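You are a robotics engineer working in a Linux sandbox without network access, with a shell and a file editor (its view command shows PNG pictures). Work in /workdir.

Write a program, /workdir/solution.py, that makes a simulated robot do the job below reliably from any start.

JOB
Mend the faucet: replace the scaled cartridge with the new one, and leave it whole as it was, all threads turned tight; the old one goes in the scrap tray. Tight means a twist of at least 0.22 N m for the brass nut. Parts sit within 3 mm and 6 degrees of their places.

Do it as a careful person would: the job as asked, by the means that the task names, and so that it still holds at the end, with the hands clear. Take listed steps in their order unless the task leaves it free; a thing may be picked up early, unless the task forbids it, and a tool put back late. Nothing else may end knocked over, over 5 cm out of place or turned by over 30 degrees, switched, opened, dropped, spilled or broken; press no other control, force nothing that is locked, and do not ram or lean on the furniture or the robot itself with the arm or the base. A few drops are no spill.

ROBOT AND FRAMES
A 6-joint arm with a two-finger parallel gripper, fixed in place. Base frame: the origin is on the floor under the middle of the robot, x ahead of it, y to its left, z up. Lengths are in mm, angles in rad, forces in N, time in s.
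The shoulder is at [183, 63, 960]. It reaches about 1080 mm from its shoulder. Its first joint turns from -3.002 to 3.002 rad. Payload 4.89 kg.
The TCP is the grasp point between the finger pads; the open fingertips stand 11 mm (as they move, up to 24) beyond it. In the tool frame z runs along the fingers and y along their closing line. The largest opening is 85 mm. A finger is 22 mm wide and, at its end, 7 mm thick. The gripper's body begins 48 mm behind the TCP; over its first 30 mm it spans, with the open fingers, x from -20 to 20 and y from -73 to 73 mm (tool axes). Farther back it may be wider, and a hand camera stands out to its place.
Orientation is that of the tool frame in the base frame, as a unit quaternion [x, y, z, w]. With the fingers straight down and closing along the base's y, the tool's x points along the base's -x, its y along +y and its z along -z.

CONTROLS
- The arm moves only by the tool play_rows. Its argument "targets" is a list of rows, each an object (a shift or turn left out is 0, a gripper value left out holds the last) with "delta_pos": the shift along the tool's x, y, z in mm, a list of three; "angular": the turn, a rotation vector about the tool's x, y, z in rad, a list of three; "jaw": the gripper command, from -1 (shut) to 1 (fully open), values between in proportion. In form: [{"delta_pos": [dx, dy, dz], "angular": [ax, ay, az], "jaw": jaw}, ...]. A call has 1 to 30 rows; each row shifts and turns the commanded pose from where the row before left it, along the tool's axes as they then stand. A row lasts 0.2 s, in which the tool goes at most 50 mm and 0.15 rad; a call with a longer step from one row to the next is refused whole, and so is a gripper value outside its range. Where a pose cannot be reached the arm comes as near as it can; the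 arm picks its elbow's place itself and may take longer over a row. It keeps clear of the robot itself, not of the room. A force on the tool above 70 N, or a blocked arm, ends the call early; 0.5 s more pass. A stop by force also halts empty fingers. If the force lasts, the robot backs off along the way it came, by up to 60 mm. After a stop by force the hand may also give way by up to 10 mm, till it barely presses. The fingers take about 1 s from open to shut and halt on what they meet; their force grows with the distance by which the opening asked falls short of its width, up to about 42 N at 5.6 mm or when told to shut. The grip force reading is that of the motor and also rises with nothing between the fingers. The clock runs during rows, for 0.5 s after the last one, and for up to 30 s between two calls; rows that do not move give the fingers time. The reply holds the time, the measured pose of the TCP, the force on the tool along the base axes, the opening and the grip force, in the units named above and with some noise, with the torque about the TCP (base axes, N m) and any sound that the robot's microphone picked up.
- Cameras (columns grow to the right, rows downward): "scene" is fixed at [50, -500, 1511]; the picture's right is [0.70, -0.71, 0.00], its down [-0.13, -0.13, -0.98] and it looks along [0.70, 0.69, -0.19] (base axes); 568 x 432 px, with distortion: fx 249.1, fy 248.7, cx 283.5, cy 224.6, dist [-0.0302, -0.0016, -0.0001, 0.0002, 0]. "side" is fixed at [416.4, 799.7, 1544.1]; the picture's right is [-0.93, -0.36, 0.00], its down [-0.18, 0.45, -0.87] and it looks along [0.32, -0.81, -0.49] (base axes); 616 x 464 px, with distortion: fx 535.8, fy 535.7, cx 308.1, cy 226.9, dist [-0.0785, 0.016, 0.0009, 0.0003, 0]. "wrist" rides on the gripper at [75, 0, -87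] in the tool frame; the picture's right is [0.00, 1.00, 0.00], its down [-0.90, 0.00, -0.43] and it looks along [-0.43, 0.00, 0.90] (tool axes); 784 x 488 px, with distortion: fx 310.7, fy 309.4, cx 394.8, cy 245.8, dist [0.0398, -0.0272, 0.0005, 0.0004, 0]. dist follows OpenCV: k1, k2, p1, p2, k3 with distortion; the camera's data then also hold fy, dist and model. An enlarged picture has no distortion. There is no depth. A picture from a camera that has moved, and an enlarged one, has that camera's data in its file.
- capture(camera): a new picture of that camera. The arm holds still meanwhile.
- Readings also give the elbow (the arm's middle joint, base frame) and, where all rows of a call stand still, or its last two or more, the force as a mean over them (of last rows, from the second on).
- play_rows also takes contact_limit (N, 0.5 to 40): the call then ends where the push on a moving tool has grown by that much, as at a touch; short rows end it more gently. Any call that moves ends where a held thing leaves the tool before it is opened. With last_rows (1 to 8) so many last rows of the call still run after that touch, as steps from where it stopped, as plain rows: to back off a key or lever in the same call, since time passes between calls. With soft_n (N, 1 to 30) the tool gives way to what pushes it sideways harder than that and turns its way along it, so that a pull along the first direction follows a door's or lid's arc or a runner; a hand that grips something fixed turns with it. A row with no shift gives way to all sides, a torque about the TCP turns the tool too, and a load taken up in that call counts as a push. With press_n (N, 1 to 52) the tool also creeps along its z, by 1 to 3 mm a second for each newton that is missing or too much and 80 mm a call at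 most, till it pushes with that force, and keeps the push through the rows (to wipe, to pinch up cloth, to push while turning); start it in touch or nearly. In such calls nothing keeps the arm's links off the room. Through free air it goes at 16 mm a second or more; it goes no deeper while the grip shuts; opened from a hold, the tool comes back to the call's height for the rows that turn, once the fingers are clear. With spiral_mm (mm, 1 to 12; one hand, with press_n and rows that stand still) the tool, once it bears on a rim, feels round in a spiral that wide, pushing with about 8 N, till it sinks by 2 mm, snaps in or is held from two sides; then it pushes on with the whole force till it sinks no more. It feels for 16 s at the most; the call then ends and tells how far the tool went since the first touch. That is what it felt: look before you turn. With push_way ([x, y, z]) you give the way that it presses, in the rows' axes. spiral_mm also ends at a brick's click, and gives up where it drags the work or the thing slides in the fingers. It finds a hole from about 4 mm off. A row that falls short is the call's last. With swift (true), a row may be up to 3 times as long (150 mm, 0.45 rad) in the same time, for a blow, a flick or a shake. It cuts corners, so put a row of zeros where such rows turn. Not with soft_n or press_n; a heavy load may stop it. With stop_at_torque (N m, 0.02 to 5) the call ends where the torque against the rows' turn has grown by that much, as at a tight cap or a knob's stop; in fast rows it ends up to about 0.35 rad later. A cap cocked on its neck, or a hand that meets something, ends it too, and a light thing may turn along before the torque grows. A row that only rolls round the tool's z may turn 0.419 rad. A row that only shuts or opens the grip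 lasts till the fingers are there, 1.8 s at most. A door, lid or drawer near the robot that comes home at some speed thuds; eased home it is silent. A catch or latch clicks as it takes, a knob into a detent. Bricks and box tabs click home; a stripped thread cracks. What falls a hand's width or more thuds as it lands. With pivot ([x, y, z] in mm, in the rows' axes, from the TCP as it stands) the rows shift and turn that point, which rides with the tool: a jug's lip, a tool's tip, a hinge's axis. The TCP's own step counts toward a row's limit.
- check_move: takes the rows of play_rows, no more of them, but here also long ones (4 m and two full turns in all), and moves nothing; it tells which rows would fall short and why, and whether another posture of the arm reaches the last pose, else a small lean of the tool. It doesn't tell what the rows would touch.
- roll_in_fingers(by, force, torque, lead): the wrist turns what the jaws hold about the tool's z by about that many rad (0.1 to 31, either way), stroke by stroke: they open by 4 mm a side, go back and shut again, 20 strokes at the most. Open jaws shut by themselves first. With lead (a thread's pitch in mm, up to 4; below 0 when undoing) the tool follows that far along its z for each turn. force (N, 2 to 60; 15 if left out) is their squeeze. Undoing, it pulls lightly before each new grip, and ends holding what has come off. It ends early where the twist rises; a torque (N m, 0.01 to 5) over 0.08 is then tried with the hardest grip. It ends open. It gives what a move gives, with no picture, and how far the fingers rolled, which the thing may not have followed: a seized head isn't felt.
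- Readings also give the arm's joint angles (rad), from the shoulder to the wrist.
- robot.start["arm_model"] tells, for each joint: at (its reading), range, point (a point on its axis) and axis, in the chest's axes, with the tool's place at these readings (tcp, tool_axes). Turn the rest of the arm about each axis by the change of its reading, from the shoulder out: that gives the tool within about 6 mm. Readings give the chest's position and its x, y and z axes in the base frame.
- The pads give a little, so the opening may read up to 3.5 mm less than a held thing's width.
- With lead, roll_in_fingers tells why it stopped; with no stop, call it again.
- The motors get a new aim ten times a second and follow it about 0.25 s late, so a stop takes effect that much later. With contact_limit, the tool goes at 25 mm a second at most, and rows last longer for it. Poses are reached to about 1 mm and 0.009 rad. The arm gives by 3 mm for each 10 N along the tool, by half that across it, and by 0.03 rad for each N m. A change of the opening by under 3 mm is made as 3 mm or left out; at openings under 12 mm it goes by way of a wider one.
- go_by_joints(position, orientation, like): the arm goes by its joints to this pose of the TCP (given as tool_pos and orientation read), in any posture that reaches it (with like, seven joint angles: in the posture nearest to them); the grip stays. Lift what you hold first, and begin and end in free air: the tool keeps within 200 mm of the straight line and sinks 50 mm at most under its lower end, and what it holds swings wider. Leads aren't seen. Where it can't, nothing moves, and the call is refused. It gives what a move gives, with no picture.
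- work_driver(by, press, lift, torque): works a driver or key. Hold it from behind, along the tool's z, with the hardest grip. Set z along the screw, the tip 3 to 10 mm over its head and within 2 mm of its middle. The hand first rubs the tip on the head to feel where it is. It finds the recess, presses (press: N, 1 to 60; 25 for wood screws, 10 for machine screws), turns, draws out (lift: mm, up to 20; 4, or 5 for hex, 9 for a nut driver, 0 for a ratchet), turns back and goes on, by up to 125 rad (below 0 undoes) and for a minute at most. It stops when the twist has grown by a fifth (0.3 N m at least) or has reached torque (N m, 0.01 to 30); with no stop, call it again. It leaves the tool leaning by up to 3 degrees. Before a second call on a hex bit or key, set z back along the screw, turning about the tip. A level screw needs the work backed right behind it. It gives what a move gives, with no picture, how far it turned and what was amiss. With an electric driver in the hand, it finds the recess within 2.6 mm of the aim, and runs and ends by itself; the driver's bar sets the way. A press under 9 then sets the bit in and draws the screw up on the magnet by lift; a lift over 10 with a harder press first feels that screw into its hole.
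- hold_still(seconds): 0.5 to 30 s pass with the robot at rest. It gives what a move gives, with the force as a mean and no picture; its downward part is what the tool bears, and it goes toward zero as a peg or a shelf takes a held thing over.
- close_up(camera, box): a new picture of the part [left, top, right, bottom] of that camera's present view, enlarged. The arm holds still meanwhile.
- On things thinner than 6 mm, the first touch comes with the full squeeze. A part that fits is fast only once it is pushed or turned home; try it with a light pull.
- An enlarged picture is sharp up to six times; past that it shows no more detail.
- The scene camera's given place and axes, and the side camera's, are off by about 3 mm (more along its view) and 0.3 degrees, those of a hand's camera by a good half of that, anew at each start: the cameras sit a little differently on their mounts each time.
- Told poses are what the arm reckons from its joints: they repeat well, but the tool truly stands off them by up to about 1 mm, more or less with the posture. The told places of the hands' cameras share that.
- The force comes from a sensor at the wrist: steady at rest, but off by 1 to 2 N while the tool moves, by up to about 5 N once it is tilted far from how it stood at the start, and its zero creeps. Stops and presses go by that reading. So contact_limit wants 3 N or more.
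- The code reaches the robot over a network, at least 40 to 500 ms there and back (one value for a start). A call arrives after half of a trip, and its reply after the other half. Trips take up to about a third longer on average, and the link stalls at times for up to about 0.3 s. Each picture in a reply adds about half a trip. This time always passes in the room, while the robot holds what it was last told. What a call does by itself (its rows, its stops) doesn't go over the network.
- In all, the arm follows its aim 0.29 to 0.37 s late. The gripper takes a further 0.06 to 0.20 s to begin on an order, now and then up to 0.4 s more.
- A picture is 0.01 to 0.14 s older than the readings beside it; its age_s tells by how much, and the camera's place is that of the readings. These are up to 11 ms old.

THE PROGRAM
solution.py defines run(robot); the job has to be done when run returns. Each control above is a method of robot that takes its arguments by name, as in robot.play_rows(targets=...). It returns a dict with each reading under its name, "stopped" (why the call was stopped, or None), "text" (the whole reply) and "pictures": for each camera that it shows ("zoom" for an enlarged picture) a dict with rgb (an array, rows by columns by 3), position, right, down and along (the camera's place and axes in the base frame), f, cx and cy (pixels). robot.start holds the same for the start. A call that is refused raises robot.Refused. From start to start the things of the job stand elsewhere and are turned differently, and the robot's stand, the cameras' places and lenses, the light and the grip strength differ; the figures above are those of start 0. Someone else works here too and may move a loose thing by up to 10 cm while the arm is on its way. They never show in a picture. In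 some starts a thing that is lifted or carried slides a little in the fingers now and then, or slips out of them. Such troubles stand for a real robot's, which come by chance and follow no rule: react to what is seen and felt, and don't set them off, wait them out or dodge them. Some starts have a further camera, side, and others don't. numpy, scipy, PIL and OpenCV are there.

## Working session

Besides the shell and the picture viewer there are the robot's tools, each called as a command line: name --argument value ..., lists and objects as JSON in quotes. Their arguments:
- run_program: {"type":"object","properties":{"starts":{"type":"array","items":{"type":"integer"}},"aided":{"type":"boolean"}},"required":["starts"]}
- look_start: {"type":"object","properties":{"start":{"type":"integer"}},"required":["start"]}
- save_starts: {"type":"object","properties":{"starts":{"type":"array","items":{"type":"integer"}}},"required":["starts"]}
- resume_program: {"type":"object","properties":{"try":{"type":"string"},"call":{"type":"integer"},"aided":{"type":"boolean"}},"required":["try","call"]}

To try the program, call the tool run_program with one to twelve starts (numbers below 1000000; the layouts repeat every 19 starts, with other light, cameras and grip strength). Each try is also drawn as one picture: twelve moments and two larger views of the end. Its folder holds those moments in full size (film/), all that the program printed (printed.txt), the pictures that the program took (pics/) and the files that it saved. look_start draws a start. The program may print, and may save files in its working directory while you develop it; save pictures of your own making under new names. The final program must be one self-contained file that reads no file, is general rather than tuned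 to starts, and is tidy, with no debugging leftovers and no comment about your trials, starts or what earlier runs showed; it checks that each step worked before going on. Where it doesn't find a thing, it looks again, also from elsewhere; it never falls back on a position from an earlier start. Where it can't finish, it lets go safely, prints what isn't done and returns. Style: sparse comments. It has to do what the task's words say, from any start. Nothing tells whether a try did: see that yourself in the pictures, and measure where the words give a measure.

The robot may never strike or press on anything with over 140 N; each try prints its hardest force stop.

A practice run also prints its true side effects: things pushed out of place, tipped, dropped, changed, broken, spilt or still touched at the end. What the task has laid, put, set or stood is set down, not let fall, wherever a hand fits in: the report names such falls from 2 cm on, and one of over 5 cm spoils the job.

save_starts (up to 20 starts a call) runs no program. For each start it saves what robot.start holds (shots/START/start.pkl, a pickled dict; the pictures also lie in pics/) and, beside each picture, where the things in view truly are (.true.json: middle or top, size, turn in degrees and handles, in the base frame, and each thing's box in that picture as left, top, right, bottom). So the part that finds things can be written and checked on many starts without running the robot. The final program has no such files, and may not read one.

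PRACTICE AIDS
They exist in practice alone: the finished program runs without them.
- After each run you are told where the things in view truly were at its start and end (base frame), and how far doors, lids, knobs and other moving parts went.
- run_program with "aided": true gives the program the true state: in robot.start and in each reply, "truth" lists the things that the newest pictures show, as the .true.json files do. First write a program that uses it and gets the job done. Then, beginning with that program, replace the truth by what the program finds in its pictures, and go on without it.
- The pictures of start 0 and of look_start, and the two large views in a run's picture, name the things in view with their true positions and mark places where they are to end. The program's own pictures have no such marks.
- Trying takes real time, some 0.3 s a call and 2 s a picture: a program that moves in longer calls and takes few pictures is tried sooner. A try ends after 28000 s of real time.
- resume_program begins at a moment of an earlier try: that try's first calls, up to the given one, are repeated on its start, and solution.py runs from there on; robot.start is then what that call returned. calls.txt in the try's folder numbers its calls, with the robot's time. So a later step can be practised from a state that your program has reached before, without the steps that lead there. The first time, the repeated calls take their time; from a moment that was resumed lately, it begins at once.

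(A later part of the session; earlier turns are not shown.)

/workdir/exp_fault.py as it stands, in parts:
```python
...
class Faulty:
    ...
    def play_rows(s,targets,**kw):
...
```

```bash
cd /workdir; awk '/> press_home lever/{f=1} /> let_go|> inspect/{f=0} f' runs/032_start117/log.txt | sed 's/  */ /g; s/Tz=.*j6=[-0-9.]*//; s/p=\[[0-9.]*, [0-9.]*,/z=/; s/F=\[[-0-9.]*, [-0-9.]*,/F=/; s/{.*}//' | cut -c1-110 | head -60
```

```text
 > press_home lever
 #309 1r t=596.5 z= 1097.2] F= -0.8]  ['mean force: [-0.6, 0.45, -0.79]']
 #310 20r  t=600.7 z= 1066.2] F= 1.1]  ['stopped in row 18: the force on the tool changed by as much as was as
 #311 3r t=602.1 z= 1066.0] F= 6.2]  
 #312 3r t=603.5 z= 1065.9] F= 12.1]  
 #313 3r t=604.9 z= 1065.7] F= 17.9]  
 #314 3r t=606.3 z= 1065.1] F= 21.3]  ['heard: snap']
 #315 9r t=608.9 z= 1066.7] F= -0.1]  ['heard: pop']
 TRUE faucet lever [566.0, 516.0, 1031.0] yaw -46.0 tilt 5 [1008.0, 1054.0]
 #316 3r t=610.4 z= 1078.7] F= 0.0]  
 #317 11r  t=612.9 z= 1064.5] F= 0.8]  ['stopped in row 10: the force on the tool changed by as much as was as
 TRUE faucet lever [566.0, 516.0, 1033.0] yaw -46.0 tilt 0 [1014.0, 1052.0]
 #318 3r t=614.3 z= 1064.5] F= 6.3]  
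 #319 3r t=615.7 z= 1064.5] F= 11.9]  
 #320 3r t=617.2 z= 1064.4] F= 17.6]  
 #321 3r t=618.6 z= 1064.4] F= 23.2]  ['heard: snap']
 #322 10r t=621.4 z= 1066.9] F= -0.1]  ['heard: pop']
 TRUE faucet lever [566.0, 516.0, 1031.0] yaw -46.0 tilt 5 [1008.0, 1054.0]
 #323 3r t=622.8 z= 1079.0] F= -0.9]  
 #324 11r  t=625.5 z= 1064.5] F= 1.2]  ['stopped in row 10: the force on the tool changed by as much as was as
 TRUE faucet lever [566.0, 516.0, 1033.0] yaw -46.0 tilt 0 [1014.0, 1052.0]
 #325 3r t=626.9 z= 1064.5] F= 6.3]  
 #326 3r t=628.3 z= 1064.5] F= 12.1]  
 #327 3r t=629.8 z= 1064.4] F= 18.0]  
 #328 3r t=631.1 z= 1064.4] F= 23.6]  ['heard: snap']
 #329 10r t=634.0 z= 1066.4] F= -0.2]  ['heard: pop']
 TRUE faucet lever [566.0, 516.0, 1031.0] yaw -45.0 tilt 5 [1008.0, 1054.0]
 #330 3r t=635.4 z= 1078.6] F= -0.3]  
 ! press_home Setback('the lever did not go home')
 ! fit Setback('the lever did not go home')
 > press_home lever
 #357 1r t=684.3 z= 1097.1] F= -0.4]  ['mean force: [-0.04, 0.11, -0.51]']
 #358 20r  t=688.5 z= 1066.2] F= 0.9]  ['stopped in row 18: the force on the tool changed by as much as was as
 #359 3r t=689.9 z= 1066.1] F= 6.5]  
 #360 3r t=691.3 z= 1066.0] F= 12.0]  
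 #361 3r t=692.8 z= 1065.9] F= 18.0]  
 #362 3r t=694.1 z= 1065.1] F= 21.6]  ['heard: snap']
 #363 9r t=696.8 z= 1066.4] F= 0.2]  ['heard: pop']
 TRUE faucet lever [566.0, 517.0, 1031.0] yaw -47.0 tilt 5 [1007.0, 1054.0]
 #364 3r t=698.2 z= 1078.4] F= -0.4]  
 #365 11r  t=700.8 z= 1064.2] F= 1.3]  ['stopped in row 10: the force on the tool changed by as much as was as
 TRUE faucet lever [566.0, 517.0, 1033.0] yaw -47.0 tilt 0 [1015.0, 1052.0]
 #366 3r t=702.2 z= 1064.2] F= 6.6]  
 #367 3r t=703.6 z= 1064.2] F= 12.4]  
 #368 3r t=705.0 z= 1064.1] F= 18.3]  
 #369 3r t=706.5 z= 1064.1] F= 23.8]  ['heard: snap']
 #370 10r t=709.3 z= 1066.3] F= 0.0]  ['heard: pop']
 TRUE faucet lever [566.0, 517.0, 1031.0] yaw -47.0 tilt 5 [1008.0, 1054.0]
 #371 3r t=710.7 z= 1078.5] F= -0.7]  
 #372 11r  t=713.3 z= 1064.6] F= 1.4]  ['stopped in row 10: the force on the tool changed by as much as was as
 TRUE faucet lever [566.0, 516.0, 1033.0] yaw -47.0 tilt 0 [1015.0, 1052.0]
 #373 3r t=714.7 z= 1064.6] F= 6.5]  
 #374 3r t=716.1 z= 1064.6] F= 12.4]  
 #375 3r t=717.5 z= 1064.5] F= 18.1]  
 #376 3r t=719.0 z= 1064.5] F= 23.6]  ['heard: snap']
 #377 10r t=721.8 z= 1066.1] F= 0.1]  ['heard: pop']
 TRUE faucet lever [566.0, 516.0, 1031.0] yaw -46.0 tilt 5 [1008.0, 1054.0]
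 #378 3r t=723.2 z= 1078.4] F= -0.1]  
 ! press_home Setback('the lever did not go home')
 ! fit Setback('the lever did not go home')
```

```bash
cd /workdir; f(){ awk -v n=$2 '/> insert lever/{c++; f=(c==n)} /> let_go|> inspect/{f=0} f' runs/$1/log.txt | grep -v "picture\|> check\|> rel" | sed 's/  */ /g; s/Tz=.*j6=[-0-9.]*//; s/{.*}//; s/\[.mean.*//; s/\[.stopped.*/STOP/; s/t=[0-9.]* //' | cut -c1-120; }; f 032_start117 1 | head -22; echo; f 032_start117 3; grep "measure_faucet <\|inspect <" runs/032_start117/log.txt | tail -2;  for d in runs/0{24,26,28,32}_*; do echo -n "$(awk '/> press_home lever/{f=1} /> let_go|> inspect/{f=0} f' $d/log.txt | grep "heard" | sed 's/.*F=\[\([-0-9.]*\), \([-0-9.]*\), \([-0-9.]*\)\].*heard: \([a-z]*\).*/\4 \1,\2,\3/' | head -2| tr '\n' ' ')| "; done
```

```text
 > insert lever
 #302 4r p=[732.9, 322.0, 1075.9] F=[0.2, 0.1, -1.5]  
 TRUE faucet lever [700.0, 323.0, 1069.0] yaw -2.0 tilt 0 [1051.0, 1088.0]
 #303 7r p=[589.0, 490.2, 1074.9] F=[-0.3, 0.1, -0.5]  
 TRUE faucet lever [566.0, 514.0, 1068.0] yaw -47.0 tilt 0 [1049.0, 1087.0]
 fit (0.36, <[ 589. 490.2 1049.7] tilt 1 yaw 133.7>) expected <[ 589.1 490.2 1049.4] tilt 0 yaw 134.8>
 fit (0.36, <[ 593.2 486.1 1044.8] tilt 4 yaw 133.7>) expected <[ 589.1 490.2 1049.4] tilt 0 yaw 134.8>
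 #305 1r p=[589.3, 490.2, 1069.4] F=[-0.1, 0.6, -0.6]  
 TRUE faucet lever [567.0, 514.0, 1062.0] yaw -46.0 tilt 0 [1044.0, 1081.0]
 #306 26r  p=[589.0, 491.7, 1041.7] F=[0.4, 3.0, -0.1]  STOP
 TRUE faucet lever [566.0, 515.0, 1035.0] yaw -47.0 tilt 0 [1016.0, 1054.0]
 #307 1r p=[589.0, 490.7, 1041.8] F=[-0.4, 0.5, -0.1]  
 #308 4r p=[589.0, 490.9, 1097.2] F=[-0.5, 0.1, -0.6]  
 > press_home lever
 #309 1r p=[589.0, 490.9, 1097.2] F=[-0.7, 0.4, -0.8]  
 #310 20r  p=[589.4, 491.0, 1066.2] F=[-0.3, 0.2, 1.1]  STOP
 #311 3r p=[589.3, 491.0, 1066.0] F=[-0.6, 0.0, 6.2]  
 #312 3r p=[589.4, 491.1, 1065.9] F=[-0.8, 0.3, 12.1]  
 #313 3r p=[589.3, 491.1, 1065.7] F=[-0.9, 0.1, 17.9]  
 #314 3r p=[589.3, 490.7, 1065.1] F=[2.2, 0.8, 21.3]  ['heard: snap']
 #315 9r p=[588.7, 490.8, 1066.7] F=[0.2, 0.2, -0.1]  ['heard: pop']
 TRUE faucet lever [566.0, 516.0, 1031.0] yaw -46.0 tilt 5 [1008.0, 1054.0]

 > insert lever
 #395 1r p=[589.1, 490.4, 1075.0] F=[-0.5, -0.1, -0.4]  
 TRUE faucet lever [567.0, 513.0, 1066.0] yaw -45.0 tilt 2 [1046.0, 1087.0]
 fit (0.37, <[ 589.5 489.9 1049.8] tilt 1 yaw 135.7>) expected <[ 589.1 490.4 1049.5] tilt 0 yaw 135.0>
 fit (0.39, <[ 589.6 489.7 1049.7] tilt 1 yaw 135.7>) expected <[ 589.1 490.4 1049.5] tilt 0 yaw 135.0>
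 #397 1r p=[589.2, 490.2, 1069.7] F=[0.0, 0.0, 0.1]  
 TRUE faucet lever [567.0, 513.0, 1061.0] yaw -45.0 tilt 2 [1040.0, 1081.0]
 #398 26r  p=[588.5, 492.6, 1042.3] F=[-2.7, 2.5, 0.5]  STOP
 TRUE faucet lever [566.0, 515.0, 1035.0] yaw -45.0 tilt 0 [1017.0, 1054.0]
 #399 1r p=[589.8, 490.6, 1042.7] F=[-0.3, 0.3, 0.3]  
 #400 4r p=[589.7, 490.4, 1097.2] F=[-0.1, -0.4, -0.5]  
 > press_home lever
 #401 1r p=[589.7, 490.4, 1097.2] F=[-0.2, -0.2, -0.3]  
 #402 21r  p=[589.8, 490.6, 1066.3] F=[-0.4, -0.1, 1.0]  STOP
 #403 3r p=[589.7, 490.6, 1066.2] F=[-0.6, -0.3, 6.4]  
 #404 3r p=[589.8, 490.7, 1066.1] F=[-0.7, -0.2, 12.3]  
 #405 3r p=[589.8, 490.7, 1066.0] F=[-0.8, -0.3, 17.8]  
 #406 3r p=[589.8, 490.6, 1065.2] F=[-0.9, 0.1, 22.3]  ['heard: snap']
 #407 9r p=[589.7, 490.5, 1066.6] F=[-0.5, 0.2, 0.7]  
 #408 3r p=[589.9, 490.6, 1078.7] F=[-0.6, 0.3, -0.3]  
       < inspect <[ 589.4  490.1 1015.2] tilt 0 yaw 134.1> 0.3s
   < inspect <[ 589.1  490.4 1015.2] tilt 0 yaw 134.6> 0.3s
snap -2.5,0.9,32.7 | snap -3.3,-4.2,36.7 | | snap -4.0,-1.0,24.5 | snap -0.1,0.2,31.6 | snap -2.3,-1.5,15.6 | snap -3.7,0.7,35.6 | snap -2.8,2.6,23.7 | snap -3.9,-2.4,26.2 | snap -2.6,0.5,33.1 | snap -2.7,3.2,28.7 pop -0.9,0.6,-0.6 | | snap 0.3,-0.2,20.1 pop -0.1,-0.7,0.2 | | | snap 0.8,0.3,14.5 pop 1.1,-0.6,0.4 | snap -2.0,-1.5,29.8 pop 0.7,-0.5,-0.4 | snap -1.4,0.6,18.5 | snap -0.2,0.6,23.8 | snap -1.0,-1.2,22.3 | snap -1.0,-0.5,22.1 | snap 0.8,0.1,31.2 | | snap -2.3,-1.1,26.7 pop -0.3,-0.3,0.7 | snap -1.0,0.5,27.7 | snap -1.3,1.7,22.4 | snap 0.7,0.7,19.8 | snap 2.2,0.8,21.3 pop 0.2,0.2,-0.1 | snap -0.5,-0.6,23.8 | snap -2.5,4.5,34.7 | snap -3.2,-0.4,16.4 pop -1.6,-0.7,-0.9 | 
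```

```bash
cd /workdir; cat > solution.py <<'EOF'
import numpy as np
def run(robot):
    def p(tag,rows):
        r=robot.play_rows(targets=rows); print(tag,r['tool_pos'],r['wrist_force'],r['torque'],r.get('heard') or '')
    p('hold',[{}]*10)
    for i in range(11): p('up',[{'delta_pos':[0,0,-0.8]}])
EOF
```

```text
(no output)
```

resume_program --try "runs/032_start117" --call 314

```text
start 117: the program ran to its end; ended at 620 s after 12 calls; force stops 0; side effects: faucet lever is still touched; picture: runs/033_start117/film.png
truly, at the start (base frame, mm): new cartridge middle [721.0, 461.0, 917.0], turned -66.0 degrees; faucet dome middle [590.0, 492.0, 990.0], turned -45.0 degrees; faucet lever middle [566.0, 515.0, 1034.0], turned -45.0 degrees; scaled cartridge middle [590.0, 492.0, 995.0], turned -45.0 degrees; scrap tray top [357.0, 704.0, 884.0], turned 45.0 degrees
truly, at the end (base frame, mm): new cartridge middle [590.0, 491.0, 995.0], turned 69.0 degrees; faucet dome middle [590.0, 491.0, 990.0], turned -45.0 degrees; faucet lever middle [567.0, 516.0, 1034.0], turned -47.0 degrees; scaled cartridge middle [364.0, 711.0, 921.0], turned -30.0 degrees; scrap tray top [357.0, 704.0, 884.0], turned 45.0 degrees; kitchen faucet middle [544.0, 537.0, 942.0], turned -45.0 degrees; toe kick panel middle [686.0, 658.0, 888.0], turned -45.0 degrees; left batten screw middle [837.0, 484.0, 910.0], slid to 22.0 (shut 0.0, open 22.0); charged battery gauge button middle [708.0, 772.0, 895.0], slid to -0.0 (shut 0.0, open 2.0); left cleat screw middle [917.0, 549.0, 932.0], slid to 0.0 (shut 0.0, open 22.0); scrap tray middle [357.0, 704.0, 894.0], turned 45.0 degrees; salvaged batten middle [912.0, 403.0, 899.0], turned -47.0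 degrees; glue block middle [537.0, 820.0, 897.0], turned -40.0 degrees; charged battery middle [740.0, 826.0, 906.0], turned -138.0 degrees; hanging cleat middle [990.0, 481.0, 899.0], turned -43.0 degrees; glue gun trigger middle [961.0, 738.0, 1015.0], slid to -0.0 (shut 0.0, open 12.0)
truly, parts that move: charged battery gauge button slides from 0 (shut) to 2 (open) mm: -0 at the start, -0 to -0 on the way, -0 at the end; glue gun trigger slides from 0 (shut) to 12 (open) mm: -0 at the start, -0 to -0 on the way, -0 at the end; impact driver chuck turns from 0 (shut) to 360 (open) degrees: 0 at the start, 0 to 0 on the way, 0 at the end; glue gun switch turns from -25 (shut) to 25 (open) degrees: -25 at the start, -25 to -25 on the way, -25 at the end; vice jaw slides from 0 (shut) to 80 (open) mm: -0 at the start, -0 to -0 on the way, -0 at the end; vice screw bar turns from 0 (shut) to 200 (open) degrees: -0 at the start, -0 to -0 on the way, -0 at the end; left batten screw slides from 0 (shut) to 22 (open) mm: 22 at the start, 22 to 22 on the way, 22 at the end; left cleat screw slides from 0 (shut) to 22 (open) mm: 0 at the start, 0 to 0 on the way, 0 at the end
hold [589.3, 490.5, 1065.3] [2.3, 0.9, 21.5] [-0.05, 0.02, 0.01] 
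up [589.3, 490.5, 1065.3] [2.5, 0.8, 19.6] [-0.02, 0.0, 0.01] 
up [589.3, 490.6, 1065.3] [2.6, 1.1, 18.1] [-0.04, -0.01, 0.01] 
up [589.3, 490.6, 1065.3] [2.5, 0.9, 17.9] [-0.02, -0.01, 0.01] 
up [589.3, 490.6, 1065.3] [2.6, 0.8, 16.0] [0.0, -0.01, 0.02] 
up [589.3, 490.6, 1065.3] [2.5, 1.2, 14.1] [-0.05, -0.03, 0.01] 
up [589.3, 490.6, 1065.3] [2.8, 1.1, 12.0] [-0.04, -0.01, 0.01] 
up [589.3, 490.6, 1065.3] [2.6, 1.0, 10.1] [-0.03, -0.04, -0.01] 
up [589.3, 490.6, 1065.3] [2.7, 1.1, 10.1] [-0.04, -0.01, -0.01] 
up [589.3, 490.6, 1065.3] [2.7, 1.0, 8.1] [-0.03, -0.03, -0.01] 
up [589.3, 490.6, 1065.4] [2.9, 1.1, 6.4] [-0.06, -0.02, -0.01] 
up [589.3, 490.6, 1065.4] [2.9, 1.4, 4.4] [-0.09, -0.03, -0.01]
```

```bash
cd /workdir; ls; cat solution.py; wc -l src/*.py core.py
```

```text
__pycache__
aided1.py
core.py
dev.py
ds.py
ds2.py
dv.py
dv2.py
ed.py
exp_drop.py
exp_fault.py
exp_geo.py
harness.py
hl.sh
last.sh
lay.py
lib.py
mk.sh
mont.py
mounts.pkl
my
ortho.py
ov.py
pics
pv.py
runs
shots
show.py
solution.py
src
st.py
start0
t1.py
t10.py
t11.py
t12.py
t13.py
t14.py
t15.py
t16.py
t17.py
t18.py
t19.py
t2.py
t20.py
t21.py
t22.py
t23.py
t24.py
t25.py
t26.py
t27.py
t28.py
t29.py
t3.py
t30.py
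t31.py
t32.py
t33.py
t34.py
t35.py
t4.py
t5.py
t6.py
t7.py
t8.py
t9.py
tune.py
vis.py
import numpy as np
def run(robot):
    def p(tag,rows):
        r=robot.play_rows(targets=rows); print(tag,r['tool_pos'],r['wrist_force'],r['torque'],r.get('heard') or '')
    p('hold',[{}]*10)
    for i in range(11): p('up',[{'delta_pos':[0,0,-0.8]}])
   238 src/a_geo.py
   173 src/b_vis.py
   135 src/c_det.py
   123 src/d_arm.py
   133 src/e_room.py
   446 src/f_job.py
  1248 core.py
  2496 total
```

```bash
cd /workdir; cat src/f_job.py
```

```text
CLOSED_TIP, LEVER_TOP, STEM_TOP, COLLAR_TOP, THREAD, PITCH = 24.6, 160.5, 152, 112, 6, 2
SURE, SEEN, GLIMPSED, TIGHT = 0.45, 0.34, 0.28, 0.36


class Setback(Exception):
    """A step went wrong, and may be tried again."""


class Impasse(Exception):
    """There is no use in trying a step again."""


class Hand:
    """Moves about the room and keeps track of the part in the fingers. Strays are parts that have to be looked for."""

    def __init__(self, robot):
        self.arm, self.room = Arm(robot), None
        self.held = self.hold = None
        self.strays, self.misses = set(), []

    @property
    def held_pose(self):
        return self.arm.pose * self.hold.inverse()

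    def move(self, goal, **how):
        """Goes straight to a pose; true if one of the limits given stopped it."""
        stopped = self.arm.go(goal, **how)
        if self.held and not self.arm.gripping:
            part, self.held = self.held, None
            self.arm.robot.hold_still(seconds=2)
            self.lose(part, Pose(at(self.arm.pose.pos, self.room.bench)))
            raise Setback(f'the {part.name} slipped out of the fingers')
        if stopped and not {'contact_limit', 'stop_at_torque'} & set(how):
            raise Setback(stopped)
        return bool(stopped)

    def lose(self, part, near):
        self.room.seated = [other for other in self.room.seated if other is not part]
        self.room.lying[part] = near
        self.strays.add(part)

    def found(self, part, pose):
        self.room.lying[part] = pose
        self.strays.discard(part)

    def travel(self, goal):
        here, body = self.arm.aim, hand_points(self.arm.opening, 85)
        if self.held:
            body = np.vstack([body, self.hold.local(np.vstack([self.held.corners, self.held.points[::20]]))])
        z = self.room.cruise(route(here, goal, 20, 0.3), body)
        for pose in [here.level_with(z)] * int(z > here.pos[2] + 1) + [goal.level_with(z)] * int(z > goal.pos[2] + 1) + [goal]:
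            self.move(pose)

    def clasp(self, part, width, hard=False):
        self.arm.set_jaws(0 if hard else width - 3.5)
        if not self.arm.gripping or abs(self.arm.opening - width) > 3:
            raise Setback(f'the fingers did not close on the {part.name} as they should')

    def release(self):
        """Opens the fingers and draws them back."""
        if self.held:
            self.lose(self.held, self.held_pose)
            self.held = None
        self.arm.set_jaws(self.arm.opening + PLAY)
        self.move(self.arm.pose.back(APPROACH), step=15)

    def check_hold(self):
        part, tool, pose = self.held, self.arm.pose, self.held_pose
        score, seen = measure_held(part, self.arm.look(pose.place(part.middle), 50), pose, tool)
        shift, turn = seen.pos - pose.pos, Rotation.from_matrix(seen.axes.T @ pose.axes).magnitude()
        if score > SEEN and (apart(shift, UP) > 1.2 or abs(shift[2]) > 4 or turn > 0.03):
            self.hold = seen.inverse() * tool


class Finder(Hand):
    def survey(self):
        self.room = Room(self.measure_faucet(*self.sight_logo()))
        self.references = self.overlook()
        self.room.map_bench(self.references)
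        self.find_tray()
        blue = [spot for view in self.references for spot in blue_spots(view, self.room.bench)]
        nearest = min(blue, key=lambda spot: apart(spot, self.room.faucet.pos), default=self.room.faucet.pos)
        self.lose(NEW, Pose(at(nearest, self.room.bench)))
        self.search(NEW)

    def sight_logo(self):
        self.arm.set_jaws(85)
        for bearing in heading(self.arm.pose.pos - SHOULDER) + np.array([0, 0.5, -0.5, 1, -1, 1.5, -1.5]):
            self.move(overview(np.clip(bearing, -2, 2)))
            guess = at(find_slab(self.arm.look(), SHOULDER[2] - 40), SHOULDER[2] + 80)
            self.move(overview(np.clip(heading(guess - SHOULDER), -2, 2)))
            view = self.arm.look(guess, 130)
            pixels = find_logo(view, guess)
            if pixels is not None:
                blue, red = view.point(pixels, guess[2])
                return (view, pixels), red, heading(red - blue) - np.pi / 2
        raise Impasse('the faucet was not found')

    def measure_faucet(self, sight, logo, yaw):
        """Sights the logo from all round, which also calibrates the camera, and touches it for its height."""
        sights, out = [sight], outward(logo)
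        stations = [(170 * UP - 90 * out + 70 * np.cross(UP, out), 0.5), (90 * UP - 60 * out, 0)]
        for offset, roll in stations + [(40 * UP, roll) for roll in (2.6, 1, -0.55, -2.1)]:
            self.move(upright(logo + offset, roll))
            view = self.arm.look(logo, 0.6 * offset[2])
            pixels = find_logo(view, logo)
            if pixels is not None:
                sights.append((view, pixels))
                self.arm.mount, logo, yaw = solve_mount(sights, [*logo, yaw])
            if len(sights) < 2:
                raise Setback('the mark on the lever was lost from sight')
        self.arm.set_jaws(0)
        if len(sights) < 6 or not self.move(self.arm.aim.level_with(logo[2] + CLOSED_TIP - 8), step=1.5, contact_limit=4):
            raise Setback('the faucet could not be measured')
        self.arm.mount, logo, yaw = solve_mount(sights, [*logo, yaw], self.arm.pose.pos[2] - CLOSED_TIP)
        self.move(self.arm.aim + 20 * UP)
        self.arm.set_jaws(85)
        return Pose(logo - LEVER_TOP * UP, turned(yaw * UP))

    def look_from(self, pose, *zoom):
        self.travel(pose)
        if self.arm.opening < 80:
            self.arm.set_jaws(85)
        return self.arm.look(*zoom)

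    def overlook(self):
        return [self.look_from(overview(heading(self.room.grid.mean((0, 1)) - SHOULDER) + side)) for side in (-0.28, 0.28)]

    def find_tray(self):
        bearing = heading((self.room.tray or self.room.faucet).pos - SHOULDER)
        for side in (0, 0.3, -0.3, 0.7, -0.7):
            tray = find_tray(self.look_from(overview(bearing + side)), self.room.bench)
            if tray:
                self.room.tray = tray
                return
        raise Impasse('the scrap tray was not found')

    def inspect(self, part):
        """Looks down on the faucet and gives the pose of a part that should be on its seat."""
        axis = self.room.faucet.pos
        view = self.look_from(upright(axis + 208 * UP - 20 * outward(axis)), self.room.seat(part).place(part.middle), 60 if part.handle else 48)
        self.room.follow_faucet(view)
        view.screens, seat = self.room.screens(part), self.room.seat(part)
        spins = [0] if part.handle else np.arange(0, part.period, 0.14)
        score, pose = measure(part, view, map(seat.spun, spins), SEATED)
        turn = heading(pose.axes[:, 0] @ seat.axes)
        if score < SEEN or np.linalg.norm(pose.pos - seat.pos) > 3 or part.handle and abs(turn) > 0.06:
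            self.lose(part, seat)
            raise Setback(f'the {part.name} is not on its seat')
        return seat.spun(turn)

    def confirm(self, part):
        """From just above it, sees whether a part lies as it is thought to, and where exactly."""
        pose = self.room.lying[part]
        view = self.arm.look(pose.place(part.middle), 55)
        view.screens = self.room.screens(part)
        score, pose = measure(part, view, [pose, scan(part, [view], pose, square(12, 1.5))[1]], RESTING)
        if score < GLIMPSED:
            self.strays.add(part)
            return False
        self.found(part, pose)
        return True

    def look_twice(self, part, spot, across):
        """Views of a spot from two sides, with the fingers out of the way."""
        out, height = outward(spot), max(self.room.bench + 205 - spot[2], 110)
        sides = [(height + 72) * (side * turned(across * UP) @ out - 0.39 * out) for side in (-0.27, 0.27)]
        views = [self.look_from(upright(spot + height * UP + 75 * out + side), spot + 15 * UP, 80) for side in sides]
        for view in views:
            view.screens = self.room.screens(part)
        return views

    def doubt(self, part, views, pose):
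        """A pose is ruled out inside something else or as the other cartridge, and doubtful where the fingers have missed."""
        room, middle = self.room, pose.place(part.middle)
        buried = middle[2] < room.bench or middle[2] < room.seat(part).pos[2] and room.clearance(middle[None], part) < -3
        other = part in (OLD, NEW) and not room.on_faucet(pose) and any(blue_body(part, view, pose) for view in views) != (part is NEW)
        return 1 if buried or other else 0.06 * sum(np.linalg.norm(middle - miss) < 8 for miss in self.misses)

    def study(self, part, spot, across, thorough):
        """Score and pose of the best sighting at a spot. An unsure one is looked at again from elsewhere."""
        views = self.look_twice(part, spot, across)
        doubt = partial(self.doubt, part, views)
        score, pose = locate(part, views, doubt, spot, {spot[2], *self.room.level(spot + square(45, 15))})
        if score < SURE and (thorough or score > GLIMPSED or self.room.on_faucet(Pose(spot))):
            leaning = locate_leaning(part, views, doubt, spot)
            score, pose = leaning if leaning[0] > score + 0.05 else (score, pose)
        if GLIMPSED < score < SURE:
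            views = self.look_twice(part, pose.place(part.middle) - 15 * UP, across - 0.7)
            return polish(part, views, partial(self.doubt, part, views), [(score, pose)], 1)[0]
        return score, pose

    def likely_spots(self, part):
        room, last = self.room, self.room.lying[part].pos
        if apart(last, room.faucet.pos) < 60:
            yield room.seat(part).pos
        yield at(last, room.level(last))
        grid = room.grid * [1, 1, 0] + (room.level(room.grid)[..., None] + 12) * UP
        views = self.overlook()
        spots = [spot for pair in zip(self.references, views) for spot in changed_spots(*pair, grid)]
        spots += [spot for view in views for spot in blue_spots(view, room.bench) if part is NEW]
        yield from (at(spot, room.level(spot)) for spot in sorted(spots, key=partial(apart, last)))

    def search(self, part):
        """Looks on its seat, at the likely spots, at those again and more closely from other sides, then all around."""
        room, last = self.room, self.room.lying[part].pos
        if apart(last, room.faucet.pos) < 60 and part is not NEW and not self.misses:
            with suppress(Setback):
                return self.found(part, self.inspect(part))
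        around = [at(spot, room.level(spot)) for spot in sorted(last + square(160, 80), key=partial(apart, last))]
        rounds = (self.likely_spots(part), 1.57, False), (islice(self.likely_spots(part), 12), 0.4, True), (around, 1.2, False)
        for spots, across, thorough in rounds:
            seen, sightings = [], [(SEEN, None)]
            for spot in spots:
                if apart(spot, SHOULDER) < 1050 and all(np.linalg.norm(spot - other) > 25 for other in seen):
                    seen.append(spot)
                    sightings.append(self.study(part, spot, across, thorough))
                    if sightings[-1][0] > SURE:
                        break
            _, pose = best(sightings)[0]
            if pose:
                return self.found(part, pose)
        raise Impasse(f'the {part.name} was not found')


class Fitter(Finder):
    def pick(self, part, spots):
        """Takes a part from its seat or from wherever it lies, so that it could be put down at one of the spots."""
        room = self.room
        if part in self.strays:
            self.search(part)
        seated = part in room.seated
        pose = self.inspect(part) if seated else room.lying[part]
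        self.misses += [] if seated else [pose.place(part.middle)]
        hold = room.choose_hold(part, pose, spots)
        if hold is None:
            self.lose(part, pose)
            raise Setback(f'the fingers cannot get at the {part.name}')
        self.arm.set_jaws(part.span(hold) + PLAY)
        self.travel((pose * hold).back(APPROACH))
        if not seated:
            if not self.confirm(part):
                raise Setback(f'the {part.name} is no longer where it was')
            pose = room.lying[part]
            self.move((pose * hold).back(APPROACH - 10))
        self.lose(part, pose)
        if self.move(pose * hold, step=5, contact_limit=7):
            raise Setback(f'the fingers met something on their way to the {part.name}')
        self.clasp(part, part.span(hold), hard=room.on_faucet(pose) and part is not DOME)
        self.misses = []
        if room.on_faucet(pose):
            self.work_loose(part, threaded=part is NUT and aligned(hold) and pose.pos[2] < room.seat(NUT).pos[2] + 2 * THREAD)
            self.clasp(part, part.span(hold))
        del room.lying[part]
        self.strays.discard(part)
        self.held, self.hold = part, hold
        if not room.on_faucet(pose):
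            self.move(self.arm.aim.back(APPROACH), step=5, contact_limit=15)

    def work_loose(self, part, threaded):
        start = self.arm.aim
        if threaded:
            self.unscrew()
        elif self.move(start + 42 * UP, step=2, contact_limit=40) or self.arm.reading['wrist_force'][2] < -15:
            if self.arm.gripping:
                self.move(start, step=2, contact_limit=10)
            raise Setback(f'the {part.name} did not come away in the fingers')

    def twist(self, angle, rise=0.0, **how):
        """Turns the hand about the faucet's axis and follows the thread."""
        goal = Pose(at(self.room.faucet.pos, self.arm.aim.pos[2] + rise - PITCH * angle / (2 * np.pi)), self.arm.aim.axes)
        return self.move(goal.spun(angle), loaded=True, **how)

    def regrip(self, angle, height):
        """Lets go of the nut, which stands at this height above its seat, and takes it again further round."""
        self.arm.set_jaws(NUT.width + PLAY)
        grip = self.room.seat(NUT).pos + (height + next(filter(aligned, NUT.holds)).pos[2]) * UP
        self.move(Pose(grip, facing(heading(self.arm.aim.axes[:, 0]))), step=5)
        if angle:
            self.move(self.arm.aim.spun(angle), turn=0.4)
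        self.clasp(NUT, NUT.width, hard=True)

    def unscrew(self):
        height = 0
        for _ in range(8):
            stroke = self.arm.roll + ROLL
            self.twist(-stroke, rise=2.5)
            if not self.move(self.arm.aim + 30 * UP, step=2, contact_limit=5):
                return
            height = min(height + PITCH * stroke / (2 * np.pi), THREAD)
            self.regrip(2 * ROLL, height)
        raise Setback('the brass nut did not come off')

    def screw_on(self):
        """Runs the nut down its thread, the last turn slowly, and tightens it."""
        left = 2 * np.pi * THREAD / PITCH
        self.regrip(0, THREAD)
        while left > -7:
            start, quick = self.arm.roll, left > 2
            stroke = min(ROLL - start, left - 1.8) if quick else ROLL - start
            stopped = self.twist(stroke, rise=-1.0, turn=0.14 if quick else 0.03, stop_at_torque=0.4 if quick else 0.25)
            if stopped and self.tighten():
                return
            left -= max(self.arm.roll - start, 0.2)
            if self.arm.roll > ROLL - 0.1:
                self.regrip(-2 * ROLL, max(PITCH * left / (2 * np.pi), 0))
        raise Setback('the brass nut did not come tight')

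    def tighten(self):
        """Turns on in small steps till the twist, which is noisy under load, has been high at several of them."""
        firm = 0
        for _ in range(15):
            self.move(self.arm.aim.spun(0.025), loaded=True)
            firm += np.mean([self.arm.read_twist() for _ in range(4)]) > TIGHT
            if firm == 4:
                break
        return firm > 1

    def put_down(self, spots):
        part = self.held
        rest = self.room.choose_rest(part, self.hold, spots)
        if rest is None:
            raise Impasse(f'there is no room to put the {part.name} down')
        self.travel(rest * self.hold + 55 * UP)
        self.check_hold()
        self.move(rest * self.hold + 45 * UP)
        landed = self.move(rest * self.hold + -16 * UP, step=2.5, contact_limit=4)
        if not landed or self.held_pose.pos[2] > rest.pos[2] + 15:
            self.room.obstacles.append(Block(Pose(rest.pos), [0, 0, 40], 25))
            raise Setback(f'the {part.name} did not land where it should')
        self.release()
        self.room.lying[part] = self.room.lying[part].level_with(rest.pos[2])
        self.confirm(part)

    def insert(self, part):
        """Lowers the held part onto the faucet till it stops, and lets go."""
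        seat = self.room.seat(part)
        roll = posture(seat * self.hold)[2]
        if abs(roll) > ROLL and not part.handle:
            seat = seat.spun(roll)
        top, entered, push = (COLLAR_TOP, 24, 25) if part is NEW else (STEM_TOP, 13, 10)
        above = seat.level_with(self.room.bench + top + 18)
        self.travel(above * self.hold)
        self.check_hold()
        self.move(above * self.hold + -6 * UP)
        for feel in (False, True):
            if feel:
                self.arm.play([{}] * 5, press_n=10, spiral_mm=4)
                self.arm.aim = self.arm.pose
            self.move(self.arm.aim.level_with((seat * self.hold).pos[2] - 22), step=2, contact_limit=push, loaded=True)
            if self.held_pose.pos[2] < seat.pos[2] + entered:
                return
        raise Setback(f'the {part.name} did not go onto the faucet')

    def press_home(self, part):
        """Pushes on a part's top with the closed fingers: the lever till it snaps, the cartridge till it is down."""
        def home():
            force = self.arm.reading['wrist_force'][2]
            return self.arm.pose.pos[2] < top[2] + 1.5 and (self.arm.snapped or force > (48 if part is LEVER else 15))

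        top = self.room.seat(part).pos + (part.height + CLOSED_TIP) * UP
        self.arm.set_jaws(0)
        for _ in range(3):
            self.move(Pose(top - 8 * UP, self.arm.aim.axes), step=2, contact_limit=4)
            while not home() and self.arm.reading['wrist_force'][2] < 50 and self.arm.aim.pos[2] > top[2] - 35:
                self.move(self.arm.aim + -3 * UP, step=1, loaded=True)
            done, heard = home(), len(self.arm.heard)
            self.move(self.arm.aim.level_with(self.arm.pose.pos[2] + 2), step=1.5, loaded=True)
            self.move(self.arm.aim + 12 * UP, step=5)
            if done and 'pop' not in self.arm.heard[heard:]:
                return
        raise Setback(f'the {part.name} did not go home')

    def remove(self, part):
        self.pick(part, self.room.bench_spots())
        self.put_down(self.room.bench_spots())

    def scrap(self, part):
        self.find_tray()
        self.pick(part, self.room.tray_spots())
        self.put_down(self.room.tray_spots())
        self.find_tray()
        if part in self.strays:
            self.search(part)
        if not self.room.in_tray(self.room.lying[part].place(part.points)).all():
            raise Setback(f'the {part.name} is not inside the tray')

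    def fit(self, part):
        for _ in range(5):
            self.pick(part, self.room.bench_spots())
            if aligned(self.hold):
                break
            self.put_down(self.room.bench_spots())
        else:
            raise Setback(f'the {part.name} is not upright yet')
        self.arm.heard = ''
        self.insert(part)
        if part is NUT:
            self.lose(part, self.held_pose)
            self.held = None
            self.screw_on()
        self.release()
        if part in (NEW, LEVER):
            self.press_home(part)
        self.inspect(part)
        del self.room.lying[part]
        self.strays.discard(part)
        self.room.seated.append(part)

    def let_go(self):
        if self.held:
            self.put_down(self.room.bench_spots())
        else:
            self.release()

    def attempt(self, step, *part):
        for again in range(10):
            try:
                if again:
                    self.let_go()
                return step(*part)
            except (Setback, self.arm.robot.Refused, ValueError, IndexError, cv2.error) as setback:
                print(f'Trying again: {setback}')
        raise Impasse('too many setbacks')


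def run(robot):
    fitter = Fitter(robot)
    steps = [('survey the bench', fitter.survey)]
    steps += [(f'take off the {part.name}', fitter.remove, part) for part in (LEVER, DOME, NUT)]
    steps += [(f'put the {OLD.name} in the scrap tray', fitter.scrap, OLD)]
    steps += [(f'fit the {part.name}', fitter.fit, part) for part in (NEW, NUT, DOME, LEVER)]
    try:
        while steps:
            fitter.attempt(*steps[0][1:])
            steps.pop(0)
        print('The faucet is mended.')
    except Impasse as impasse:
        print(f'Giving up: {impasse}. Not done: {", ".join(step[0] for step in steps)}.')
        with suppress(Impasse):
            fitter.attempt(fitter.let_go)
    with suppress(Setback, robot.Refused):
        fitter.move(fitter.arm.aim.level_with(max(fitter.arm.aim.pos[2], SHOULDER[2] + 150)))
        fitter.move(overview(heading(fitter.arm.aim.pos - SHOULDER)))
```

```bash
cd /workdir; cat src/d_arm.py src/e_room.py
```

```text
SHOULDER, REACH, ROLL = np.array([60.0, 0.0, 960.0]), 812, np.radians(150)


def posture(tool):
    """For tool poses: the arm's bearing, its stretch, the last joint's angle and the height of the wrist's inner joint."""
    x, _, z = tool.axes.T
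    wrist = tool.pos - 242 * z - SHOULDER
    bearing = heading(wrist) - np.arcsin(134 / np.maximum(apart(wrist, UP), 134))
    side = unit(bearing + np.pi / 2)
    link = np.cross(z, side)
    link /= np.linalg.norm(link, axis=-1, keepdims=True)
    joint = wrist - 100 * link - 134 * side
    return bearing, np.linalg.norm(joint, axis=-1), np.arctan2(np.cross(x, link) @ z, -link @ x), joint[..., 2] + SHOULDER[2]


def outward(point):
    return unit(heading(point - SHOULDER))


def within_reach(tool):
    for _ in range(4):
        tool = tool + -max(posture(tool)[1] - REACH, 0) * outward(tool.pos)
    return tool


def upright(point, roll=0.0):
    """The tool pose with the fingers down and the last joint at roll."""
    return Pose(point, facing(posture(Pose(point, facing(0)))[0] + np.pi - roll))


def overview(bearing):
    return Pose(SHOULDER + 520 * unit(bearing) + 330 * UP, facing(bearing + np.pi, -0.3))


def coordinates(tool):
    """Place, yaw and lean. A straight line in these never takes the last joint past its limits."""
    lean = np.cross(-UP, tool.axes[:, 2])
    lean *= (np.pi - tool.tilt) / max(np.linalg.norm(lean), 1e-9)
    bearing, _, roll, _ = posture(tool)
    near = bearing + np.pi - roll
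    return np.r_[tool.pos, near + wrap(heading(turned(-lean) @ tool.axes[:, 0]) - near), lean[:2]]


def posed(c):
    return Pose(c[:3], turned([c[4], c[5], 0]) @ facing(c[3]))


def route(start, goal, step, turn):
    a, b = coordinates(start), coordinates(goal)
    count = np.ceil(max(np.linalg.norm((b - a)[:3]) / step, (abs(b - a)[3] + np.linalg.norm((b - a)[4:])) / turn))
    return [posed(c) for c in np.linspace(a, b, max(int(count), 1) + 1)]


class Arm:
    def __init__(self, robot):
        self.robot, self.reading, self.mount, self.heard = robot, robot.start, np.zeros(6), ''
        self.aim = self.pose
        self.lens = View(robot.start['pictures']['wrist'], self.mount)
        self.camera = self.pose.inverse() * self.lens.told

    @property
    def pose(self):
        return Pose(self.reading['tool_pos'], Rotation.from_quat(self.reading['orientation']).as_matrix())

    @property
    def opening(self):
        return self.reading['opening']

    @property
    def roll(self):
        return self.reading['joint angles'][-1]

    @property
    def gripping(self):
        return self.opening > 5 and self.reading['grasp_force'] > 7

    @property
    def snapped(self):
        return self.heard.rfind('snap') > self.heard.rfind('pop')

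    def play(self, rows, **limits):
        """Plays rows and tells why they stopped, if they did."""
        for i in range(0, len(rows), 30):
            self.reading = self.robot.play_rows(targets=rows[i:i + 30], **limits)
            self.heard += str(self.reading.get('heard') or '')
            stopped = self.reading['stopped'] or 'out of reach' in self.reading['text'] and 'a pose was out of reach'
            if stopped:
                self.aim = self.pose
                return stopped
        return None

    def go(self, goal, step=32, turn=0.14, loaded=False, **limits):
        """Goes straight to a pose, drawn in where that is too far out. A loaded hand stands off its aim."""
        poses = [self.aim] + [within_reach(pose) for pose in route(self.aim, goal, step, turn)[1:]]
        moves = [a.inverse() * b for a, b in zip(poses, poses[1:])]
        stopped = self.play([{'delta_pos': move.pos.round(4).tolist(),
                              'angular': Rotation.from_matrix(move.axes).as_rotvec().round(6).tolist()} for move in moves], **limits)
        if stopped and "row's line" in stopped:
            way = poses[-1].pos - poses[0].pos
            self.aim = poses[0] + way * (way @ (self.pose.pos - poses[0].pos)) / (way @ way)
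        elif not stopped:
            self.aim = poses[-1] if loaded else posed(0.7 * coordinates(poses[-1]) + 0.3 * coordinates(self.pose))
        return stopped

    def read_twist(self):
        self.play([{}])
        return self.reading['torque'][2]

    def set_jaws(self, opening):
        self.play([{'jaw': float(np.clip(opening / 42.5 - 1, -1, 1))}])

    def look(self, point=None, half=60):
        """A picture from the wrist; given a point, enlarged to about half (mm) above and below it."""
        if point is None:
            return View(self.robot.capture(camera='wrist')['pictures']['wrist'], self.mount)
        self.lens.pose = self.pose * self.camera
        size = np.array(self.lens.rgb.shape[1::-1])
        half = size * np.clip(half * self.lens.scale(point) / size[1], 0.08, 0.5)
        centre = np.clip(self.lens.pixel(point), half, size - half)
        box = np.r_[centre - half, centre + half].astype(int).tolist()
        return View(self.robot.close_up(camera='wrist', box=box)['pictures']['zoom'], self.mount)


APPROACH, PLAY, LEAN, CELL, TRAY_FLOOR = 55, 12, 1.1, 3, 4
SLAB_BLOCK = Block(Pose([30, 0, SLAB / 2]), [100, 64, SLAB / 2])
FAUCET_BLOCKS = [SLAB_BLOCK, Block(Pose([0, 0, 47]), [0, 0, 47], 27), Block(Pose([0, 0, 103]), [0, 0, 9], 20.5),
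                 Block(Pose([100, 0, 86], turned([0, -0.32, 0])), [80, 12, 12]), Block(Pose([186, 0, 100]), [0, 0, 22], 13)]
TRAY_BLOCKS = [Block(Pose([side * x, side * y, 14]), half) for x, y, half in ((83, 0, [2, 62, 14]), (0, 60.5, [85, 2, 14]))
               for side in (-1, 1)]


def aligned(hold):
    return hold.tilt > np.pi - 0.2


class Room:
    """What is known of the bench and the things on it. The faucet's frame is on its axis, on the bench, with x along the spout."""

    def __init__(self, faucet):
        self.faucet, self.bench, self.tray = faucet, faucet.pos[2], None
        self.seated, self.lying, self.obstacles = [OLD, NUT, DOME, LEVER], {}, []
        self.grid = lattice(*[np.arange(-600, 600, CELL)] * 2) + faucet.pos
        self.bare = self.clearing = self.slab_reference = None

    def map_bench(self, views):
        """Notes how far each place is from anything that lacks the colour of the bench around the faucet."""
        ring = (apart(self.grid, self.faucet.pos) < 190) & (SLAB_BLOCK.moved(self.faucet).gap(self.grid) > 25)
        seen = odd = False
        for view in views:
            rgb, shown = view.flat(self.grid)
            chroma = np.moveaxis(np.diff(tones(rgb, 1.2), axis=0), 0, 2)
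            seen, odd = seen | shown, odd | shown & (np.abs(chroma - np.median(chroma[ring & shown], 0)).max(2) > 0.06)
        bare = cv2.morphologyEx(np.uint8(seen & ~odd), cv2.MORPH_CLOSE, np.ones((3, 3)))
        self.bare = CELL * cv2.distanceTransform(bare, cv2.DIST_L2, 5)
        _, labels = cv2.connectedComponents(np.uint8(self.bare > 35))
        self.clearing = labels == 1 + np.bincount(labels[apart(self.grid, self.faucet.pos) < 300])[1:].argmax()

    def follow_faucet(self, view):
        """The slab is not fixed to the bench, and may creep when the nut is turned."""
        marks = slab_marks(view, self.faucet)
        self.slab_reference = self.slab_reference or marks
        self.faucet = self.faucet * (slab_motion(self.slab_reference, marks) or Pose(0 * UP))

    def seat(self, part):
        return self.faucet + part.seat * UP

    def screens(self, part):
        return [(other, self.seat(other)) for other in [BODY, *self.seated[:1]] if other is not part]

    def on_faucet(self, pose):
        return apart(pose.pos, self.faucet.pos) < 25 and pose.pos[2] > self.bench + BODY.seat

    def in_tray(self, points):
        return (np.abs(self.tray.local(points)[..., :2]) < [81, 58]).all(-1)

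    def level(self, points):
        on_slab = SLAB_BLOCK.moved(self.faucet).gap(points * [1, 1, 0] + (self.bench + 1) * UP) < 0
        return self.bench + SLAB * on_slab + TRAY_FLOOR * self.in_tray(points)

    def margin(self, points):
        x, y = np.moveaxis(np.clip((points - self.grid[0, 0])[..., :2] / CELL, 0, len(self.grid) - 1).astype(int), -1, 0)
        return self.bare[y, x]

    def clearance(self, points, skip=None):
        placed = [(FAUCET_BLOCKS, self.faucet)] + [(TRAY_BLOCKS, self.tray)] * bool(self.tray)
        placed += [(part.blocks, self.seat(part)) for part in self.seated if part is not skip]
        placed += [(part.blocks, pose) for part, pose in self.lying.items() if part is not skip]
        blocks = [block.moved(pose) for blocks, pose in placed for block in blocks] + self.obstacles
        return np.min([block.gap(points).min(-1) for block in blocks], 0)

    def cruise(self, tools, body):
        """The least height at which a body in the tool frame passes over everything along these poses."""
        z = self.bench + 90 - min((body @ tool.axes[2]).min() for tool in tools)
        while self.clearance(np.vstack([within_reach(tool.level_with(z)).place(body) for tool in tools])) < 16 * HEIGHT_WEIGHT:
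            z += 4
        return z

    def merit(self, part, pose, hold, shifts=0 * UP):
        """How well the hand fits around a part at poses, and when shifted from there; -inf where it does not."""
        tool, width = pose * hold, part.span(hold)
        if tool.tilt < np.pi - LEAN:
            return np.full(tool.pos.shape[:-1], -np.inf)
        _, stretch, roll, wrist = posture(tool + 30 * UP)
        hand = hand_points(width, width + PLAY) @ tool.axes.T
        points = tool.pos[..., None, :] + (hand[:, None] + shifts).reshape(-1, 3)
        gap, heights = self.clearance(points, part), points[..., 2] - self.bench
        fits = (gap > 2) & (heights.min(-1) > 1) & (260 < stretch) & (stretch < REACH) & (abs(roll) < ROLL)
        in_clutter = ((self.margin(points) == 0) & (heights < 45)).sum(-1).clip(0, 40)
        merit = np.minimum(gap, 30) - 30 * (np.pi - tool.tilt) ** 2 - 2 * abs(roll) - 0.3 * in_clutter
        return np.where(fits & (wrist > self.bench + 120), merit, -np.inf)

    def access(self, part, pose, hold):
        back = -APPROACH * (pose * hold).axes[:, 2]
        return self.merit(part, pose, hold, np.array([0 * UP, back / 2, back, back + 40 * UP, back + 80 * UP]))

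    def choose_hold(self, part, pose, spots):
        """The best hold on a part: one along its axis, or else one that lets it be put down most upright among the spots."""
        holds = [(self.access(part, pose, hold) + 100 * aligned(hold), hold) for hold in part.holds]
        holds = best([(merit, hold) for merit, hold in holds if merit > -np.inf], 40)
        if holds and aligned(holds[0][1]):
            return holds[0][1]
        for rank in zip(*(part.rests(hold) for _, hold in holds)):
            merit, hold = best((merit + self.rest(part, hold, spots, rests)[0], hold) for (merit, hold), rests in zip(holds, rank))[0]
            if merit > -np.inf:
                return hold
        return None

    def bench_spots(self):
        return self.grid[::8, ::8][self.clearing[::8, ::8]]

    def tray_spots(self):
        return self.tray.place(lattice(np.arange(-50, 51, 10), np.arange(-30, 31, 10), TRAY_FLOOR).reshape(-1, 3))

    def choose_rest(self, part, hold, spots):
        """The best pose among the spots to put a held part down in, as upright as the hold allows."""
        options = (self.rest(part, hold, spots, rests) for rests in part.rests(hold))
        return next((pose for merit, pose in options if merit > -np.inf), None)

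    def rest(self, part, hold, spots, attitudes):
        """Merit and pose of the best place to put a held part down. On its side, it must be easy to stand up from there."""
        detour = 0.05 * apart(spots, self.faucet.pos) + 0.1 * np.maximum(apart(spots, SHOULDER) - 830, 0)
        options = [(-np.inf, None)]
        for axes, yaw in product(attitudes, np.radians(AROUND)):
            rest = part.resting(turned(yaw * UP) @ axes, spots)
            if (rest * hold).tilt > np.pi - LEAN and not (part.handle and abs(rest.axes[2, 0]) > 0.3):
                points = rest.pos[:, None] + part.corners @ rest.axes.T
                gap = self.clearance(points, part)
                merit = self.merit(part, rest, hold) + np.minimum(gap, 40) + 20 * np.log(self.margin(points).min(1).clip(1, 75))
                merit = np.where(gap > 5, merit - detour, -np.inf)
                if abs(rest.axes[2, 2]) < 0.1:
                    onward = [self.merit(part, rest, other) for other in part.righting if abs((rest * other).axes[2, 1]) < 0.2]
                    merit += np.max(onward + [np.full(len(spots), -100)], 0)
                options.append((merit.max(), Pose(rest.pos[merit.argmax()], rest.axes)))
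        return best(options)[0]
```

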